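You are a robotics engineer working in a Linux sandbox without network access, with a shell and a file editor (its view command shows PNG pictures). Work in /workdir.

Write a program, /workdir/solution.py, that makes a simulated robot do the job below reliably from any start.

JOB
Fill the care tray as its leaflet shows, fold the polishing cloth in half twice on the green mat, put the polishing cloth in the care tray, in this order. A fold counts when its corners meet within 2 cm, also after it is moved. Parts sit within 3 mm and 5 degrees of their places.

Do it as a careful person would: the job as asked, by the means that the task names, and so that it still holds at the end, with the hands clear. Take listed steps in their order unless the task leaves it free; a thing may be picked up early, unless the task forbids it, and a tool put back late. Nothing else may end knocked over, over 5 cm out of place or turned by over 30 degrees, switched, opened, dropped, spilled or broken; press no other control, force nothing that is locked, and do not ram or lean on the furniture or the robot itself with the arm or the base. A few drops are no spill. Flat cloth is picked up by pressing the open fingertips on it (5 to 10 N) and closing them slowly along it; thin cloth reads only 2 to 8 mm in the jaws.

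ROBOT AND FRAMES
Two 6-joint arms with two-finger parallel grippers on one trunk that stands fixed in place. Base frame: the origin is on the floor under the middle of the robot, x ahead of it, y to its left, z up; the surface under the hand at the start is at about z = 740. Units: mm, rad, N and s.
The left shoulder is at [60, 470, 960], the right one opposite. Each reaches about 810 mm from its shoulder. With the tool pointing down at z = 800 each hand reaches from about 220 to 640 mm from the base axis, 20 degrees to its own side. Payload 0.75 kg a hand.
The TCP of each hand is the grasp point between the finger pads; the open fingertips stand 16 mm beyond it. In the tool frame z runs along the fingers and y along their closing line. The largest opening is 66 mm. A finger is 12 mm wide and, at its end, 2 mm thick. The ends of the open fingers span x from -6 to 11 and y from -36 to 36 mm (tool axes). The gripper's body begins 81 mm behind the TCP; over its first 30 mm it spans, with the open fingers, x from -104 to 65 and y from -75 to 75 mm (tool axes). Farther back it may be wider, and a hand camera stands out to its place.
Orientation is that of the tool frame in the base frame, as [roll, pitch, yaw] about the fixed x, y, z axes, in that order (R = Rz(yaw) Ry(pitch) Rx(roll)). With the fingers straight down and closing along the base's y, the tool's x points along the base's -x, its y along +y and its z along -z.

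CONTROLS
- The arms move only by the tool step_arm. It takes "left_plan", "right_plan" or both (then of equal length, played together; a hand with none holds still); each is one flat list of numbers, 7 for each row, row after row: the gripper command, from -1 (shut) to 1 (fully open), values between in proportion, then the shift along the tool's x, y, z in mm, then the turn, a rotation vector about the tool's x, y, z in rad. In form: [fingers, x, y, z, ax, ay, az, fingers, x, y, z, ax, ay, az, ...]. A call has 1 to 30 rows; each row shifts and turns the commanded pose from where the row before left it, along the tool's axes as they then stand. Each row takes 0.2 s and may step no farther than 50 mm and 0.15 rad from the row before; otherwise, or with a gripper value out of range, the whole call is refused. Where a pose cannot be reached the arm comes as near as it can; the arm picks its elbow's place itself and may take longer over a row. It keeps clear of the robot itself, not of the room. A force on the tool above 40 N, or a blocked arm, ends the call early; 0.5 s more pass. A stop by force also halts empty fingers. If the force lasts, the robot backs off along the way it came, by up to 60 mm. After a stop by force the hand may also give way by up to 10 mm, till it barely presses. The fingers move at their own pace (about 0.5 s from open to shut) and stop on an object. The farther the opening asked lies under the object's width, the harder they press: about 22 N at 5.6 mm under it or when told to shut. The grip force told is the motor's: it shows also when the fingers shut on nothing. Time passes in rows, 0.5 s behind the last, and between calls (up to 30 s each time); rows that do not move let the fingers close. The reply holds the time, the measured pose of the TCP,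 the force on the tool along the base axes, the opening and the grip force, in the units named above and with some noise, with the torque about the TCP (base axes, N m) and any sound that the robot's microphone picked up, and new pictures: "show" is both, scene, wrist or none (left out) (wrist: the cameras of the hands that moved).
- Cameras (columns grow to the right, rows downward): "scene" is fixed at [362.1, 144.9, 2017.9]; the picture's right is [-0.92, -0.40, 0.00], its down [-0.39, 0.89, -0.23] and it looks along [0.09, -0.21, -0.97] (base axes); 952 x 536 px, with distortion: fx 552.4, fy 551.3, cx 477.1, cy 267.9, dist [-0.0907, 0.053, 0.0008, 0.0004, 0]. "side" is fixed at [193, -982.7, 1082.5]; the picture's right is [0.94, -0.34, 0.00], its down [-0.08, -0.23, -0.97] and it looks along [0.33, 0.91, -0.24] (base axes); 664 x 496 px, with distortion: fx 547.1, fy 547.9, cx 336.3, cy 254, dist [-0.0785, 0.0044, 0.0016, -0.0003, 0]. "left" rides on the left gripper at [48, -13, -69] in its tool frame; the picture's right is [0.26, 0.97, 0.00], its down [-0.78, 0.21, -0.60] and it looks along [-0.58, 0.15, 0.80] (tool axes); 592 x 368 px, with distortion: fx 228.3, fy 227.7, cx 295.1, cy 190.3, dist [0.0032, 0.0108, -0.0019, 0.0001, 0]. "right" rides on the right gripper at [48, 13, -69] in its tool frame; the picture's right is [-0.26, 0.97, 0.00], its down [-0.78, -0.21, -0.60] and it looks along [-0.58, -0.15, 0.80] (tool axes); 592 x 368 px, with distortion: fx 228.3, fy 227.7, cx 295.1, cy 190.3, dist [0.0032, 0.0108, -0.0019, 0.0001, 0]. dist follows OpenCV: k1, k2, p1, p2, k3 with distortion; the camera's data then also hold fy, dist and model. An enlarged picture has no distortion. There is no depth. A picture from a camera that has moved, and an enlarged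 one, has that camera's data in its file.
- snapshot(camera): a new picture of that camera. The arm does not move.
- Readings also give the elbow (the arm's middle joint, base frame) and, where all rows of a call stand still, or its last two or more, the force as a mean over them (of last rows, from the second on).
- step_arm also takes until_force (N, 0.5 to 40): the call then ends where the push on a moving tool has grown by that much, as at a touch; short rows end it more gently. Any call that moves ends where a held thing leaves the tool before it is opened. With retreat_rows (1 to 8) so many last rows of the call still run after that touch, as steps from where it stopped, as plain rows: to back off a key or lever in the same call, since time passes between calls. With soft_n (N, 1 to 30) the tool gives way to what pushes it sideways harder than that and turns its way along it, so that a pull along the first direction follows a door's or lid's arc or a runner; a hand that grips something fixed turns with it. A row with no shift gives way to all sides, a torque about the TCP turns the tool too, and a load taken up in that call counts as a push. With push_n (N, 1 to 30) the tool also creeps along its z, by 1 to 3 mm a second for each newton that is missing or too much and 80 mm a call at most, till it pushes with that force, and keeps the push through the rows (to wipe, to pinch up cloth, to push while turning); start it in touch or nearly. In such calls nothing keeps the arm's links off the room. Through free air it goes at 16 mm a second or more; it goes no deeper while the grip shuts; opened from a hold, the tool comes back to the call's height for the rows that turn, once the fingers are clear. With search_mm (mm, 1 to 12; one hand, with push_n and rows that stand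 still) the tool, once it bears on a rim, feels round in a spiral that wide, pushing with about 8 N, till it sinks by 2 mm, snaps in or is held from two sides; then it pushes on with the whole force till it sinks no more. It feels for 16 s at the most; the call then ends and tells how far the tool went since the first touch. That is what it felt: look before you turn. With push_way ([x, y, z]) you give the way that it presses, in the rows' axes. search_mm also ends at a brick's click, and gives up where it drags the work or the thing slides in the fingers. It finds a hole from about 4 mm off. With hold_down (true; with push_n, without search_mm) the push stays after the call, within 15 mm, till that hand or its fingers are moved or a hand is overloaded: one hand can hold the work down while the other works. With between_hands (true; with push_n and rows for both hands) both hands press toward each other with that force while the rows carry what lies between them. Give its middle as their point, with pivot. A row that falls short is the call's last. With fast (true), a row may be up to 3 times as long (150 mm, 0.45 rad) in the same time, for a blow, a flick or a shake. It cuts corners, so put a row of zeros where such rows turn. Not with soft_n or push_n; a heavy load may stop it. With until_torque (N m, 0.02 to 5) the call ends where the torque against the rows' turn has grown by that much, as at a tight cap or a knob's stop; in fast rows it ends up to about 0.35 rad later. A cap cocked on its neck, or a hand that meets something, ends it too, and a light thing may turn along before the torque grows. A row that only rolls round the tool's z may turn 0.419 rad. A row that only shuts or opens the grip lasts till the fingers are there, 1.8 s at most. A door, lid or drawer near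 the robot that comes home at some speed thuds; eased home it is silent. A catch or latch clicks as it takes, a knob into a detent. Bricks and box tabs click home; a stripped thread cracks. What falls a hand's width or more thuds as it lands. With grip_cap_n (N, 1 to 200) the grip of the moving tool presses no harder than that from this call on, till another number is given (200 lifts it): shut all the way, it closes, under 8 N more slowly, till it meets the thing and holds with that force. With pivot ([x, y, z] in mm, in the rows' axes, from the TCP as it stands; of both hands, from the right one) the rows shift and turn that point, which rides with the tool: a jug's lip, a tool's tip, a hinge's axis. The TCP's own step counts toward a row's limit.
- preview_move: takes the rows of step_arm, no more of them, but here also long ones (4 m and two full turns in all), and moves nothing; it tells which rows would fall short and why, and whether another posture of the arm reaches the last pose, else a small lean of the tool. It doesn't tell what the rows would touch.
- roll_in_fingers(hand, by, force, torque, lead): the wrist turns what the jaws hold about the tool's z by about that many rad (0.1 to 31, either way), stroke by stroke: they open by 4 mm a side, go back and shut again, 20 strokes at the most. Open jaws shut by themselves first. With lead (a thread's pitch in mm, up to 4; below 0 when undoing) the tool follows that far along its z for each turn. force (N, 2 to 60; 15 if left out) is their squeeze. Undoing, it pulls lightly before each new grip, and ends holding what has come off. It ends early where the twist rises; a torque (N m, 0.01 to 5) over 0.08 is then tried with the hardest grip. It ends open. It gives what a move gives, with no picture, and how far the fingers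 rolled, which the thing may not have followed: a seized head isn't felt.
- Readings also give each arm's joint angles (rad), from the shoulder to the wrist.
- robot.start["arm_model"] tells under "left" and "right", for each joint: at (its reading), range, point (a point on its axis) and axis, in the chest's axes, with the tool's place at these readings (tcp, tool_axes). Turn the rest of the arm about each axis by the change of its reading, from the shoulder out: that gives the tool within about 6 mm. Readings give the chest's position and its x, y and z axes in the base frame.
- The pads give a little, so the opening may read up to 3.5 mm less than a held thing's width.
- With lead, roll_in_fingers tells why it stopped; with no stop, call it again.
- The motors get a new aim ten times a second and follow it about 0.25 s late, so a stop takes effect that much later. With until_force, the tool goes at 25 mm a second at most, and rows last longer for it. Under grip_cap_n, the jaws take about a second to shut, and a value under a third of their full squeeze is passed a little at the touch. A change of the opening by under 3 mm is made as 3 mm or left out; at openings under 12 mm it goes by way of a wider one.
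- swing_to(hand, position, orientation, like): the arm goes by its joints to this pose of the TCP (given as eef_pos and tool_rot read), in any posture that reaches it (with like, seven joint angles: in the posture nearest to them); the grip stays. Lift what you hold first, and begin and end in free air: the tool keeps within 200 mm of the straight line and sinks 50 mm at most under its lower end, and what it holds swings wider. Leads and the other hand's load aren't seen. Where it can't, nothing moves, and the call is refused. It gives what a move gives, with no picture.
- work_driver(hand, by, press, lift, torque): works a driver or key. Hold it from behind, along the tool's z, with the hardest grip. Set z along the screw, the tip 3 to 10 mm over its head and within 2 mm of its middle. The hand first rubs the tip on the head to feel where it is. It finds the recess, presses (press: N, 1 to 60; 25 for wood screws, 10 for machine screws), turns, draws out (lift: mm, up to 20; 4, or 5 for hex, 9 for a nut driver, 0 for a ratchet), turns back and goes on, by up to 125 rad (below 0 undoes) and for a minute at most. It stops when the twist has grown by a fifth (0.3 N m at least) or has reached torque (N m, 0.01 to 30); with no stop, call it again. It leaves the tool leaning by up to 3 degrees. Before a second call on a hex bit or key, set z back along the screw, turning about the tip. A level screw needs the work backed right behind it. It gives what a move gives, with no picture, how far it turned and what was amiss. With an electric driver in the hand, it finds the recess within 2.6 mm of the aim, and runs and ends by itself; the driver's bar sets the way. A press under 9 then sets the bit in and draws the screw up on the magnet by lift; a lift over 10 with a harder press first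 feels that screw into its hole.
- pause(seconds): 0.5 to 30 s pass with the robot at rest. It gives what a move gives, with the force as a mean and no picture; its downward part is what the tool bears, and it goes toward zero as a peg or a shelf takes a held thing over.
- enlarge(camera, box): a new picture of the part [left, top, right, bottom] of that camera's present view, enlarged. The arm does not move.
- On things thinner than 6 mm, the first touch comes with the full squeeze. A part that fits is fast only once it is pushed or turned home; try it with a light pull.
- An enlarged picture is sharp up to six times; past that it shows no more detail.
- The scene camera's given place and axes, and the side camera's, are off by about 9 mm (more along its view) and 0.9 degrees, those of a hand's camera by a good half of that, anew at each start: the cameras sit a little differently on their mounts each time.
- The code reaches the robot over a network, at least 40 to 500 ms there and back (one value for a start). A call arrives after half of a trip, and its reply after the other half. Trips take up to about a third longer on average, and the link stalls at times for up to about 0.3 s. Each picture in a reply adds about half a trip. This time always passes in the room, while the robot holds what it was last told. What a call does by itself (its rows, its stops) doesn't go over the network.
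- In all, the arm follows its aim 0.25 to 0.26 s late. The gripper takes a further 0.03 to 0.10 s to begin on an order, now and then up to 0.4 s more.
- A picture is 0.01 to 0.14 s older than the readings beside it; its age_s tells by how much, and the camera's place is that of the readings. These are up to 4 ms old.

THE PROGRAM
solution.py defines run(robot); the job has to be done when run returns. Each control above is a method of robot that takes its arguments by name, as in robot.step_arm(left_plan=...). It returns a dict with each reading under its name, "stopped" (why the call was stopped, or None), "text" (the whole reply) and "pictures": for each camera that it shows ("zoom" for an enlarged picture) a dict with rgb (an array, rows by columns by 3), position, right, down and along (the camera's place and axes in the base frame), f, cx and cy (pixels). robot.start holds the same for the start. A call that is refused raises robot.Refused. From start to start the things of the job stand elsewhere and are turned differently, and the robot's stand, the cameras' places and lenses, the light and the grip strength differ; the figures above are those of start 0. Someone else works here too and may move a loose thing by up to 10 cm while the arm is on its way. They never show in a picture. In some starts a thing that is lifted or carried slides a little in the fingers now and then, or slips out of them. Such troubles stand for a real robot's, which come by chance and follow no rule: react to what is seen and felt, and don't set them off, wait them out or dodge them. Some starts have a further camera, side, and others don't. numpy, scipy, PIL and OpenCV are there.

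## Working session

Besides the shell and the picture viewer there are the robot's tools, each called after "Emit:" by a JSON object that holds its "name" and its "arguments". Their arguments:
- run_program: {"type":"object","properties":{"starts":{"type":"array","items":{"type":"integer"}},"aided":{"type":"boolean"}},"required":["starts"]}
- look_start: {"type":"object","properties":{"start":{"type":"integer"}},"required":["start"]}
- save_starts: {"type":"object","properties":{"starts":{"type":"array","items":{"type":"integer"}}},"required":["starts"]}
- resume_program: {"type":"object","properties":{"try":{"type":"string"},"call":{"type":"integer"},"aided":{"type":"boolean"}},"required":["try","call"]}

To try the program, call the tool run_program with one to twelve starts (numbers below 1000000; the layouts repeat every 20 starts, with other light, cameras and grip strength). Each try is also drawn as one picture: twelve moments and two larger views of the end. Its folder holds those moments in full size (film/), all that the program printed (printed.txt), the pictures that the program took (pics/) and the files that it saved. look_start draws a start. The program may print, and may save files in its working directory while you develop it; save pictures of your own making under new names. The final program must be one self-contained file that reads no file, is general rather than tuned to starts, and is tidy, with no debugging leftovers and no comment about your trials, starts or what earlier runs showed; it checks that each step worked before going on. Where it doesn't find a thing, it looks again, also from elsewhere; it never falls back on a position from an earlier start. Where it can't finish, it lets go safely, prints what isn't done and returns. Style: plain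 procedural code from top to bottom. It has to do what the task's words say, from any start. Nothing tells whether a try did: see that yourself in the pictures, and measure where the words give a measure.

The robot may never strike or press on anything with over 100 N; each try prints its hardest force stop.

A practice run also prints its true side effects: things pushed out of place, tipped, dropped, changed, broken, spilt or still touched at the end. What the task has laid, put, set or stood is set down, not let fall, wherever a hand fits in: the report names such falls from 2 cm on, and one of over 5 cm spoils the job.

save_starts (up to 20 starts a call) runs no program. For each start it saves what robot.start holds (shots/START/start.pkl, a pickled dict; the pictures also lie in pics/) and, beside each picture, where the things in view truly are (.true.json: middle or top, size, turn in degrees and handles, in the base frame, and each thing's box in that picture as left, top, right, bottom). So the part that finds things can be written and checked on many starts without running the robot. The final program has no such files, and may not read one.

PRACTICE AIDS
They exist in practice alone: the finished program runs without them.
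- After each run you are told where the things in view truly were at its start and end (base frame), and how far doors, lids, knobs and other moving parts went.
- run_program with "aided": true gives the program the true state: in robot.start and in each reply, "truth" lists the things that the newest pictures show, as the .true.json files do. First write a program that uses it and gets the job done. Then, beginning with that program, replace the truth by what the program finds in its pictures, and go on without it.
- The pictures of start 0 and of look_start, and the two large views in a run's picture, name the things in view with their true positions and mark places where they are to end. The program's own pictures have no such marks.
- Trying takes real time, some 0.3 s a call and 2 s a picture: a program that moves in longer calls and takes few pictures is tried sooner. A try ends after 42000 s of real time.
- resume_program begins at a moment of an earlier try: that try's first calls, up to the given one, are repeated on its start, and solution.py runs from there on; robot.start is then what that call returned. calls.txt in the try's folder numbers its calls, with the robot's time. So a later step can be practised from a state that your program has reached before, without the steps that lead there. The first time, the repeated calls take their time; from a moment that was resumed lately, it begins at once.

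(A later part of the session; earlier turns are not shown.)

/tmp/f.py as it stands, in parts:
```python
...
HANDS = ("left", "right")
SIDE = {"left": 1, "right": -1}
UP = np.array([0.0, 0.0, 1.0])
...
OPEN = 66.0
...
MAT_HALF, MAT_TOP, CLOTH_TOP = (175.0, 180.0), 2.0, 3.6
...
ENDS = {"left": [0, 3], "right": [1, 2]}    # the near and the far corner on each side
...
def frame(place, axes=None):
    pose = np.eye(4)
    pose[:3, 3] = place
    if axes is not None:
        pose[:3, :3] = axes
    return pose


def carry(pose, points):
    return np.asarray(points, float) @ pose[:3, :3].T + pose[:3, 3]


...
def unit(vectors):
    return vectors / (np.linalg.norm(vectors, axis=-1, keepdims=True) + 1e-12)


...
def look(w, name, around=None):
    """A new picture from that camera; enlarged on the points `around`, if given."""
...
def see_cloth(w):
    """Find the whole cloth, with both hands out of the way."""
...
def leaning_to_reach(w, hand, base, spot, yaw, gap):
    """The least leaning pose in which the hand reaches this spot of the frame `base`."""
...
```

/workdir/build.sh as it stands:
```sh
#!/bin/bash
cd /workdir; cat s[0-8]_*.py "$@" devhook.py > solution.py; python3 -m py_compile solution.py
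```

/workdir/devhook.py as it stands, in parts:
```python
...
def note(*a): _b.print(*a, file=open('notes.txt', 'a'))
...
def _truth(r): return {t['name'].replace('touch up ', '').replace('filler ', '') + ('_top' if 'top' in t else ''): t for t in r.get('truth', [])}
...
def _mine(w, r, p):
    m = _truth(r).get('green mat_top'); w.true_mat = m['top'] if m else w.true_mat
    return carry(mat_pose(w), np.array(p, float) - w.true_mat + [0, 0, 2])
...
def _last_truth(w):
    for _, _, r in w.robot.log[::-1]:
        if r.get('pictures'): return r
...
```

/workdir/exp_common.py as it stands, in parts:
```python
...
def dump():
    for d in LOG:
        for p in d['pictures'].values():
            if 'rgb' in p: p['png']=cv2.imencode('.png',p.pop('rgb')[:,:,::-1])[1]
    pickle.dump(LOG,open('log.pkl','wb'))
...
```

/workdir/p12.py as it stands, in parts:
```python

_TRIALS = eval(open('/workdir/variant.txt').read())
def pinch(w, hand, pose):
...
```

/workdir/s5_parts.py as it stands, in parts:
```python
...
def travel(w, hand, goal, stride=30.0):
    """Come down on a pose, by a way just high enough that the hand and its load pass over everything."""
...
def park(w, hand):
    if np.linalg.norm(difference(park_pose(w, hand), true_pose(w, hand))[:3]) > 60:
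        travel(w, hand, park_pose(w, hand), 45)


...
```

```bash
cd /workdir && cat devhook.py; cat s0_head.py | sed -n 1,158p
```

```text
# ================================================================ development only
import pickle as _pickle, time as _time, traceback as _tb
np.set_printoptions(precision=2, suppress=True, linewidth=170)
import builtins as _b
def note(*a): _b.print(*a, file=open('notes.txt', 'a'))
class _Logger:
    def __init__(s, robot):
        s._r = robot; s.start = robot.start; s.Refused = robot.Refused; s.log = [('start', {}, s._pack(robot.start))]
    def _pack(s, r):
        d = dict(r); d['pictures'] = {}
        for c, p in (r.get('pictures') or {}).items():
            p = dict(p); p['png'] = cv2.imencode('.png', p.pop('rgb')[:, :, ::-1], [cv2.IMWRITE_PNG_COMPRESSION, 1])[1]; d['pictures'][c] = p
        return d
    def __getattr__(s, name):
        def f(**kw):
            r = getattr(s._r, name)(**kw)
            if r.get('stopped') and 'as was asked' not in r['stopped']: note('   !!', len(s.log), r['stopped'][:110])
            s.log.append((name, kw, s._pack(r))); return r
        return f
def _truth(r): return {t['name'].replace('touch up ', '').replace('filler ', '') + ('_top' if 'top' in t else ''): t for t in r.get('truth', [])}
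_run = run
def run(robot):
    if getattr(robot, 'replaying', False) is True: return _run(robot)
    lg = _Logger(robot); t = _time.process_time()
    try: _run(lg)
    except Exception: _tb.print_exc()
    finally:
        _pickle.dump(lg.log, open('log.pkl', 'wb')); print('cpu', round(_time.process_time() - t, 1))
def _save(w, name):
    d = dict(vars(w)); n = len(w.robot.log) - 1 + getattr(w, 'calls0', 0); d.pop('robot'); d.pop('reading'); d['calls0'] = n
    import gzip; _pickle.dump(d, gzip.open(f'ckpt_{name}.pkl', 'wb', 1)); note('checkpoint', name, 'after call', n)
def _load(robot, run, name):
    import glob
    import gzip; f = glob.glob(f'/workdir/runs/{run}/ckpt_{name}.pkl')[0]
    w = SimpleNamespace(**_pickle.load((gzip.open if open(f, 'rb').read(2) == b'\x1f\x8b' else open)(f, 'rb')))
    w.robot, w.reading = robot, robot.start
    for a in w.arms.values(): vars(a).setdefault('holds', None); vars(a).setdefault('held', None); vars(a).setdefault('load', 0.0); vars(a).setdefault('barred', []); vars(a).setdefault('trail', [])
    for v in w.lenses.values(): vars(v).setdefault('size', np.array(v.hidden.shape[::-1]))
    vars(w).setdefault('first_look', w.lenses['scene']); vars(w).setdefault('scooped_again', False); vars(w).setdefault('skews', {}); vars(w).setdefault('unfoldings', 0); vars(w).setdefault('squared', False); vars(w).setdefault('casts', {}); vars(w).setdefault('misses', [])
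    return w
def _snap(w, cam='scene', around=None):
    if around is None: return call(w, 'snapshot', camera=cam)
    v = make_view(w.sidepic, cam) if cam == 'side' else w.lenses[cam]
    v.pose = v.told
    px = project(v, around); size = np.array(v.rgb.shape[1::-1]); half = size / 2 * np.clip((np.ptp(px, axis=0) / size).max(), 1 / 6, 0.9)
    mid = np.clip((px.min(0) + px.max(0)) / 2, half, size - half)
    return call(w, 'enlarge', camera=cam, box=[float(x) for x in np.r_[mid - half, mid + half]])
def _state(w, hands=HANDS):
    return ' '.join(f"{h[0]}: p{true_pose(w, h)[:3, 3].round(1)} F{np.array(w.reading[h + '_force'])} gap {w.reading[h + '_finger_gap']} {w.reading[h + '_finger_force']}" for h in hands)
def _mine(w, r, p):
    m = _truth(r).get('green mat_top'); w.true_mat = m['top'] if m else w.true_mat
    return carry(mat_pose(w), np.array(p, float) - w.true_mat + [0, 0, 2])
def _corners(w, tag=''):
    r = _snap(w, 'scene', carry(mat_pose(w), oblong((0, -100, 0), (200, 330), 2)[:, 0])); c = _truth(r).get('polishing cloth')
    if c is None: note(tag, 'cloth not seen'); return None
    C = _mine(w, r, c['own_corners']); w.hull = _mine(w, r, c['corners']); note(tag, C.round().astype(int).tolist(), 'hull', w.hull[:, :2].round().astype(int).tolist(), c['top_z'], c['lies_open']); return C
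def _side(w):
    if w.sidepic is not None: _snap(w, 'side', carry(mat_pose(w), oblong((0, -100, 50), (200, 200), 2)[:, 0]))

def _last_truth(w):
    for _, _, r in w.robot.log[::-1]:
        if r.get('pictures'): return r
def _judge(w, tag, snap=False):
    if 'truth' not in w.robot.start: return
    if snap: _snap(w, 'scene', carry(mat_pose(w), oblong((0, 0, 0), (200, 220), 2)[:, 0]))
    r = _last_truth(w); c = _truth(r).get('polishing cloth')
    if c is None: note(tag, 'cloth not seen'); return
    C = _mine(w, r, c['own_corners']); d = lambda a, b: (C[a] - C[b]).round().astype(int).tolist(); n = lambda a, b: round(float(np.linalg.norm(C[a] - C[b])))
    if tag.startswith('SHAPE'): note(tag, C.round().astype(int).tolist(), 'top', c['top_z'], c['lies_open'])
    elif tag == 'FOLD1': note(tag, 'gaps', n(0, 3), n(1, 2), d(0, 3), d(1, 2), 'top', c['top_z'])
    else: note(tag, 'worst', max(n(a, b) for a in range(4) for b in range(a)), 'from FR: NR', d(1, 2), 'NL', d(0, 2), 'FL', d(3, 2), 'top', c['top_z'])
    if tag == 'BAY': note('   hull in bay', (carry(np.linalg.inv(tray_pose(w)), _mine(w, r, c['corners']))[:, :2] - [BAY_MIDDLE, 0]).round().tolist())
def _hang(w):
    if 'truth' not in w.robot.start: return
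    r = _snap(w, 'scene', carry(mat_pose(w), oblong((0, 0, 80), (200, 220), 2)[:, 0])); c = _truth(r).get('polishing cloth')
    if c is None: return
    C = _mine(w, r, c['own_corners']); note('   hanging', (C - mat_pose(w)[:3, 3]).round().astype(int).tolist()); note('   HANG near, far', [round(true_pose(w, h)[2, 3] - C[k, 2]) for h, k in (('left', 0), ('left', 3), ('right', 1), ('right', 2))])
def _fake(w):
    w.seated = list(PARTS); w.parts = {n: hole_pose(w, n) for n in PARTS}
    for _, _, r in w.robot.log:
        m = _truth(r).get('green mat_top')
        if m: w.true_mat = m['top']

def _film(w, hand):
    if not getattr(w, 'film', False): return
    p = true_pose(w, hand)[:3, 3]; note('   film', _state(w, [hand]))
    _snap(w, 'side', np.array([p + (x, y, z) for x in (-110, 110) for y in (-60, 60) for z in (min(-90, 730 - p[2]), 50)])); _snap(w, hand); _judge(w, '   now')
def _sidepic(w):
    import json
    d = json.load(open('/workdir/runs/033_start12/pics/000_side.json')); L = _pickle.load(open('/workdir/runs/033_start12/log.pkl', 'rb'))
    p = dict(L[0][2]['pictures']['side']); p['rgb'] = cv2.imdecode(p['png'], 1); w.sidepic = p; w.film = True

def _start_no():
    import os
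    return int(os.getcwd().split('start')[-1].split('_')[0])
def _own(w):
    r = _snap(w, 'scene', carry(mat_pose(w), oblong((-60, 0, 0), (140, 200), 2)[:, 0])); c = _truth(r).get('polishing cloth')
    return _mine(w, r, c['own_corners'])

def _close0(w, hand):
    if getattr(w, 'close', False): look(w, hand, carry(true_pose(w, hand), [(x, y, 0) for x in (-25, 25) for y in (-45, 45)]))

_PEEKS = []
def _peek(w, hand, edge, inward, v):
    _PEEKS.append((edge, inward, v.pose, v.focal, v.centre, v.rgb, v.hidden, w.casts[hand])); _pickle.dump(_PEEKS, open('peeks.pkl', 'wb'))
def _shot(w, hand):
    look(w, hand, carry(true_pose(w, hand), [(x, y, z) for x in (-25, 25) for y in (-70, 70) for z in (-10, 40)]))
def _limit(w):
    T = _truth(w.robot.start); m = w.true_mat; lim = 99
    for n, t in T.items():
        if n in PARTS and t['centre'][0] < m[0] + 25 + max(0, 467 - m[0]) - 30 + t['size'][0] / 2: lim = min(lim, t['centre'][1] - t['size'][0] / 2 - 5 - (m[1] + 150))
    w.pull_limit = lim; note('pull limit', lim)

_RIDGES = []
def _ridge(w, hand):
    v = look(w, hand, carry(true_pose(w, hand), [(x, y, 0) for x in (-10, 35) for y in (-30, 30)]))
    _RIDGES.append((hand, true_pose(w, hand), v.pose, v.focal, v.centre, cv2.imencode('.png', v.rgb)[1], np.packbits(v.hidden), w.casts[hand])); _pickle.dump(_RIDGES, open('ridges.pkl', 'wb'))

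_CORN = []
def _keep_corner(w, v, corner, tag):
    r = _last_truth(w); c = _truth(r).get('polishing cloth') if r else None
    C = carry(np.linalg.inv(corner), _mine(w, r, c['own_corners'])) if c else None
    _CORN.append(dict(tag=tag, kind='y90', corner=corner, pose=v.pose, focal=v.focal, centre=v.centre, png=cv2.imencode('.png', v.rgb)[1], hidden=np.packbits(v.hidden), cast=w.casts[v.name], C=C))
    _pickle.dump(_CORN, open('corn.pkl', 'wb'))
    if c: note('   corner', C[:, :2].round().astype(int).tolist())

if '_close' not in globals(): _close = _close0

class _Hybrid:
    """Replays the logged replies of calls first+1..last, then hands over to the robot."""
    def __init__(s, robot, run, first, last):
        L = _pickle.load(open(f'/workdir/runs/{run}/log.pkl', 'rb')); s._r, s.Refused, s.log = robot, robot.Refused, robot.log
        un = lambda r: dict(r, pictures={c: dict(p, rgb=cv2.imdecode(p['png'], 1)[:, :, ::-1]) for c, p in r['pictures'].items()})
        s.todo = [(n, un(r)) for n, _, r in L[first + 1:last + 1]]; s.start = dict(un(L[first][2]), truth=L[0][2].get('truth', []))
    def __getattr__(s, name):
        def f(**kw):
            if s.todo:
                n, r = s.todo.pop(0); assert n == name, (n, name); return r
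            return getattr(s._r, name)(**kw)
        return f
def _hybrid(robot, run, step):
    import re as _re
    w = _load(robot, run, step); L = _pickle.load(open(f'/workdir/runs/{run}/log.pkl', 'rb'))
    last = min(range(w.calls0, len(L)), key=lambda k: abs(L[k][2].get('time_s', -1e9) - robot.start['time_s'])); note('hybrid', w.calls0, last)
    w.robot = _Hybrid(robot, run, w.calls0, last); w.reading = next(L[k][2] for k in range(w.calls0, 0, -1) if 'left_eef_pos' in L[k][2])
    return w

_make_view = make_view
def make_view(picture, name):
    v = _make_view(picture, name); v.rgb = np.ascontiguousarray(picture["rgb"][:, :, :3]); return v
def _stage(w, shape):
    if not (shape == 'folded twice' and w.squared): _judge(w, {'folded once': 'FOLD1', 'folded twice': 'FOLD2', 'in the tray': 'BAY'}.get(shape, 'SHAPE ' + shape))
    _save(w, shape.split()[-1] + str(w.unfoldings) + 's' * w.scooped + 'q' * w.squared)
"""Fill the care tray, fold the polishing cloth twice and lay it in the tray.

Lengths are in mm. A pose is a 4 x 4 matrix in the base frame. A hand's pose is that of its
tip frame: the tool's axes, with the origin midway between the two fingertips.
"""
import re
from types import SimpleNamespace

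import cv2
import numpy as np
from scipy import ndimage
from scipy.spatial import cKDTree
from scipy.spatial.transform import Rotation

HANDS = ("left", "right")
SIDE = {"left": 1, "right": -1}
UP = np.array([0.0, 0.0, 1.0])
ANY_TURN = np.radians(np.arange(0, 360, 15))

# The robot.
TIP = np.array([3.8, 0.0, 16.0])            # the tip frame's origin, from the TCP
OPEN = 66.0
TRUNK_FRONT = 190.0                         # a wrist has to stay ahead of this
HAND_BODY = [((-30, 30), (-75, 75), (-97, -108)),               # x, y and z ranges of the fingers' rail,
             ((38, 66), (-32, 32), (-76, -100)),                # the camera
             ((-110, -30), (-40, 40), (-112, -123))]            # and the motor
FINGER = [(0, -5, 5, 0, 2), (-43, -22, 15, 4.5, 23), (-52, -26, 21, 5, 27),     # sections: z, x range, y range
          (-64, -30, 24, 6, 27), (-97, -25, 15, 8, 27)]
MOVING_JOINTS = [0, 1, 3, 4, 5, 6]
FRICTION = np.radians([0.14, 0.05, 0.42, 0.18, 0.22, 0.18])     # how far a joint trails its aim,
LOAD_FRICTION = np.radians([0.0, 0.48, 0.0, 0.0, 0.0, 0.0])     # how much more for a lever of 300 mm,
DROOP = np.radians([0.0, 0.62, 0.53, 0.4, 0.4, 0.0])            # and its sag for that lever

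# The bench. Heights count from the bench top, places in the tray from the tray's middle.
BENCH_Z = 740.0
MAT_HALF, MAT_TOP, CLOTH_TOP = (175.0, 180.0), 2.0, 3.6
TRAY_HALF, TRAY_TOP, TRAY_FLOOR, TRAY_WALL = (165.0, 106.0), 30.0, 4.0, 6.0
INSERT_TOP, INSERT_END, HOLE_DEPTH = 22.0, -48.0, 16.0
BAY_MIDDLE = 56.0
CLEARANCE = 0.7

# The cloth.
CLOTH_SIZE = 288.0
ENDS = {"left": [0, 3], "right": [1, 2]}    # the near and the far corner on each side
PINCH_INSET = 22.0                          # how far inside its side edges the flat cloth is pinched
PINCH_OPENINGS = (38.5, 41.0, 46.0)
LAYER = 0.7                                 # the thickness of a layer of cloth under a fingertip
SCOOP_DEPTHS = {2: 35.5, 4: 38.0}           # how far inside their edge so many layers are pinned for a scoop
SCOOP_OPENING = 52.0
TIP_CLEAR = 6.0                             # a fingertip that high over the mat is off the cloth
NEAREST_CREASE = 322.0                      # the first crease lies at least that far ahead of the robot
FIRST_FOLD = [                              # the hands' way over the mat: x, height, tilt in degrees, slack
    (10, 155, 0, 0), (0, 125, 10, 0), (-60, 75, 26, 0), (-110, 30, 32, 0), (-145, 12, 32, 0), (-145, 12, 32, 4),
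    (-150, 130, 0, -10)]

# The parts, in the leaflet's order. Round ones are stacks of (colour, from height, to height,
# lower radius, upper radius); the sticks are boxes. "hole" is the place shown on the leaflet,
# "width" what goes into that hole, and "grips" the heights at which the fingertips may hold.
PARTS = {
    "polish tin": dict(hole=(-121, 66), width=50, height=36, grips=(31,), stack=[
        ("green", 0, 26, 25, 25), ("grey", 26, 35, 25.5, 25.5), ("white", 35, 35.1, 25.5, 25.5)]),
    "wax brush": dict(hole=(-136, 4), width=24, height=82, grips=(34, 50), stack=[
        ("wood", 0, 30, 10.8, 12), ("wood", 30, 44, 12, 11), ("grey", 44, 56, 11, 11),
        ("black", 56, 76, 10, 13.3), ("black", 76, 82, 13.3, 10.5)]),
    "oil bottle": dict(hole=(-73, 20), width=32, height=88.4, grips=(42, 54), stack=[
        ("amber", 0, 3, 14.5, 16), ("amber", 3, 60, 16, 16), ("amber", 60, 72, 16, 9.5),
        ("white", 72, 87.4, 9.7, 9.7), ("white", 87.4, 88.4, 9.7, 8.7)]),
    "beech pen": dict(hole=(-69, -35), width=16, height=96, grips=(48, 74), stack=[
        ("labelled", 0, 62, 8, 8), ("beech", 62, 94.5, 8.5, 8.5), ("beech", 94.5, 96, 8.5, 7.6)]),
    "white pen": dict(hole=(-69, -80), width=16, height=96, grips=(48, 74), stack=[
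        ("labelled", 0, 62, 8, 8), ("white", 62, 94.5, 8.5, 8.5), ("white", 94.5, 96, 8.5, 7.6)]),
    "beech stick": dict(hole=(-124, -36), box=(8, 12), width=24, height=60, grips=(40, 51), colour="beech"),
    "white stick": dict(hole=(-124, -80), box=(8, 12), width=24, height=60, grips=(40, 51), colour="white"),
}
STAND = dict(box=(20, 60), height=22, colour="wood")

# Colours as (brightness, red over green, blue over green) in logs, against the mat, and their spread.
COLOURS = {
    "white": ((0.38, 0.24, 0.07), (0.2, 0.05, 0.06)), "beech": ((0.16, 0.56, -0.19), (0.26, 0.085, 0.08)),
    "amber": ((-0.25, 0.64, -0.25), (0.2, 0.11, 0.18)), "wood": ((0.1, 0.4, -0.17), (0.26, 0.045, 0.06)),
    "black": ((-0.36, 0.32, 0.05), (0.25, 0.05, 0.06)), "green": ((-0.28, -0.11, -0.05), (0.18, 0.1, 0.07)),
}

# Where the unknowns lie in the vector that the pictures refine. The first four are the mat's x, y, z and yaw.
TRAY, SCENE = slice(4, 7), slice(7, 13)
ARM = {"left": slice(13, 37), "right": slice(37, 61)}
UNKNOWNS = 61
SLACK_SPREAD = np.r_[[0.5] * 3, np.radians([0.12] * 3)]


class Stuck(Exception):
    """The job cannot go on."""


class Setback(Exception):
    """A step did not work: lift the hands, look again and repeat it."""


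# ---------------------------------------------------------------- geometry

def turn(vector):
    return cv2.Rodrigues(np.asarray(vector, float))[0]


def turn_of(matrix):
    return Rotation.from_matrix(matrix).as_rotvec()


def frame(place, axes=None):
    pose = np.eye(4)
    pose[:3, 3] = place
    if axes is not None:
        pose[:3, :3] = axes
    return pose


def carry(pose, points):
    return np.asarray(points, float) @ pose[:3, :3].T + pose[:3, 3]


def shifted(pose, shift):
    return frame(pose[:3, 3] + shift, pose[:3, :3])


def nudged(pose, twist):
    return frame(pose[:3, 3] + twist[:3], turn(twist[3:]) @ pose[:3, :3])


def difference(pose, start):
    return np.r_[pose[:3, 3] - start[:3, 3], turn_of(pose[:3, :3] @ start[:3, :3].T)]


def heading(angle):
    return np.array([np.cos(angle), np.sin(angle), 0.0])


def bearing(vector):
    return np.arctan2(vector[1], vector[0])


def wrap(angle, period=2 * np.pi):
    return (angle + period / 2) % period - period / 2


def unit(vectors):
    return vectors / (np.linalg.norm(vectors, axis=-1, keepdims=True) + 1e-12)


def squared_up(matrix):
    u, _, v = np.linalg.svd(matrix)
    return u @ v


def hand_axes(yaw, lean=0.0, side_lean=0.0):
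    """Fingers down, the camera looking toward yaw; a lean swings the fingertips that way."""
    return turn(UP * yaw) @ turn([side_lean, 0, 0]) @ turn([0, -lean, 0]) @ np.diag([-1.0, 1.0, -1.0])
```

```bash
cd /workdir && ls runs | sed 's/_start.*//' | sort | uniq -c | tail -32 | tr '\n' ' '; ls runs/121_start540 runs/133_start724 | head -40; df -h /workdir | tail -1; timeout 560 python3 d103.py 104 108 116 121 122 132 2>&1 | cut -c1-170
```

```text
      3 103      12 104       8 105       4 106      12 107       5 108      10 109       1 110       1 111       1 112       1 113       1 114       1 115      12 116       1 117       1 118       1 119       1 120      12 121      12 122       1 123       1 124       1 125      12 126       2 127       3 128       4 129       4 130       4 131       8 132      12 133       8 134 runs/121_start540:
calls.txt
ckpt_step1.pkl
ckpt_step10.pkl
ckpt_step11.pkl
ckpt_step12.pkl
ckpt_step13.pkl
corn.pkl
film.png
notes.txt
printed.txt
solution.py

runs/133_start724:
calls.txt
film
film.png
pics
printed.txt
solution.py
/dev/vda        252G   41G   41G  51% /
left 7
[[-1.6 24.2  7.1  0.   2.2 20.6]
 [-3.  25.6  7.   0.7  2.3 21.8]
 [-3.6 24.6  7.2  0.4  2.1 21.3]]
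[[7.7 1.3 1.  0.2 0.9 7.3]
 [8.6 1.1 1.  0.2 1.  7.7]
 [8.8 1.3 0.9 0.4 0.9 7.5]]
132_695 l along -9.8 -10.8 -12.5 in 24.0 24.9 23.7 z 6.6 6.4 6.5 roll  0.1  0.6 lean 16 hang [118, 147] <<<
132_680 l along -9.8 -15.0 -15.7 in 22.2 24.4 22.9 z 8.6 8.2 8.1 roll  0.0  0.6 lean 32 hang [119, 150] <<<
132_685 l along -9.1 -10.0 -10.9 in 23.9 26.1 24.8 z 6.0 5.9 6.3 roll  0.1  0.7 lean 16 hang [118, 147] <<<
132_673 l along -1.8 -1.4 -2.7 in 22.9 25.1 23.6 z 6.5 6.4 6.8 roll -0.0  1.1 lean 16 hang [133, 133] 
132_667 l along  1.8 -0.5  2.2 in 24.5 25.1 26.0 z 6.5 6.6 6.7 roll  0.4  0.4 lean 16 hang [134, 133] 
132_648 l along  8.7  9.0  7.2 in 25.0 25.6 24.1 z 6.7 6.7 6.9 roll -0.0  0.5 lean 16 hang [128, 110] <<<
132_640 l along  8.9  7.3  6.8 in 26.6 28.0 26.8 z 8.7 8.8 9.1 roll -0.3  0.9 lean 32 hang [129, 117] <<<
right 7
[[ 3.4 21.6  6.3 -0.1  3.  17.9]
 [ 2.7 24.1  6.2 -1.2  3.1 18.9]
 [ 1.8 23.1  6.4 -0.8  2.8 18.4]]
[[4.7 1.6 0.5 0.2 0.2 3. ]
 [5.  2.  0.5 0.2 0.3 3.1]
 [5.1 2.1 0.5 0.2 0.3 3. ]]
132_685 r along -0.2  0.6 -0.5 in 19.8 23.9 22.2 z 6.0 5.8 5.9 roll  0.1 -1.0 lean 16 hang [134, 132] 
132_680 r along -0.0  1.6  0.0 in 22.6 23.8 22.8 z 6.5 6.3 6.5 roll  0.0 -1.3 lean 16 hang [135, 133] 
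132_648 r along  0.6 -2.8 -3.0 in 25.2 29.0 28.1 z 6.6 6.3 6.5 roll -0.4 -1.1 lean 21 hang [134, 132] 
132_695 r along  0.7 -3.1 -3.5 in 20.9 23.1 22.6 z 6.8 6.6 6.8 roll -0.2 -1.3 lean 24 hang [134, 133] 
132_640 r along  1.1  2.7  0.9 in 21.0 23.3 22.4 z 6.1 5.9 6.2 roll -0.3 -1.6 lean 16 hang [134, 132] 
132_667 r along 10.2  9.8  8.4 in 20.7 23.1 21.4 z 7.0 7.1 7.2 roll -0.0 -1.2 lean 16 hang [128, 124] 
132_673 r along 11.5 10.2 10.6 in 21.2 22.4 22.1 z 5.4 5.7 5.7 roll -0.1 -0.9 lean 16 hang [148, 116] <<<
```

```bash
cd /workdir && python3 - <<'E'
t=open('p12.py').read()
t+='''    corners, points = see_cloth(w); out = []
    r = _last_truth(w); C = _mine(w, r, _truth(r)['polishing cloth']['own_corners'])
    pack = lambda v: dict(name=v.name, pose=v.pose, focal=v.focal, centre=v.centre, png=cv2.imencode('.png', v.rgb)[1], hidden=np.packbits(v.hidden), cast=w.casts[v.name])
    for hand in HANDS:
        s = SIDE[hand]; left = unit(corners[3] - corners[2]); base = frame(corners[ENDS[hand][1]] + UP * (MAT_TOP - CLOTH_TOP), np.c_[np.cross(left, UP), left, UP])
        box = carry(base, [(x, -s * y, z) for x in (-80, 14) for y in (-26, 46) for z in (0, 12)])
        d = dict(hand=hand, base=base, C=C, corners=corners, points=points.astype(np.float32), scene=pack(look(w, 'scene', box)))
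        try:
            w.arms[hand].gap = OPEN
            travel(w, hand, leaning_to_reach(w, hand, base, (-30, -s * 10, 50), -s * np.pi / 2, OPEN))
            d['near'] = pack(look(w, hand, box)); park(w, hand)
        except (Setback, Stuck) as e: note('no look', hand, e)
        out.append(d); _pickle.dump(out, open('farc.pkl', 'wb'))
'''
open('p12.py','w').write(t)
st=[742,743,744,746,749,751,762,763,764,766,769,771]
open('variant.txt','w').write(repr({s:(35.5,10.5,0,*((-5,5) if i%2 else (5,-5))) for i,s in enumerate(st)}))
E
./build.sh r1.py p12.py && cat variant.txt && cat r1.py
```

```text
{742: (35.5, 10.5, 0, 5, -5), 743: (35.5, 10.5, 0, -5, 5), 744: (35.5, 10.5, 0, 5, -5), 746: (35.5, 10.5, 0, -5, 5), 749: (35.5, 10.5, 0, 5, -5), 751: (35.5, 10.5, 0, -5, 5), 762: (35.5, 10.5, 0, 5, -5), 763: (35.5, 10.5, 0, -5, 5), 764: (35.5, 10.5, 0, 5, -5), 766: (35.5, 10.5, 0, -5, 5), 769: (35.5, 10.5, 0, 5, -5), 771: (35.5, 10.5, 0, -5, 5)}
_begin, _persist = begin, persist
def begin(robot):
    w = _begin(robot); m = _truth(robot.start).get('green mat_top'); w.true_mat = m['top'] if m else None; w.step_no = 0
    return w
def persist(w, step, *arguments, **kw):
    _persist(w, step, *arguments, **kw); w.step_no += 1; _save(w, f'step{w.step_no}')
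```

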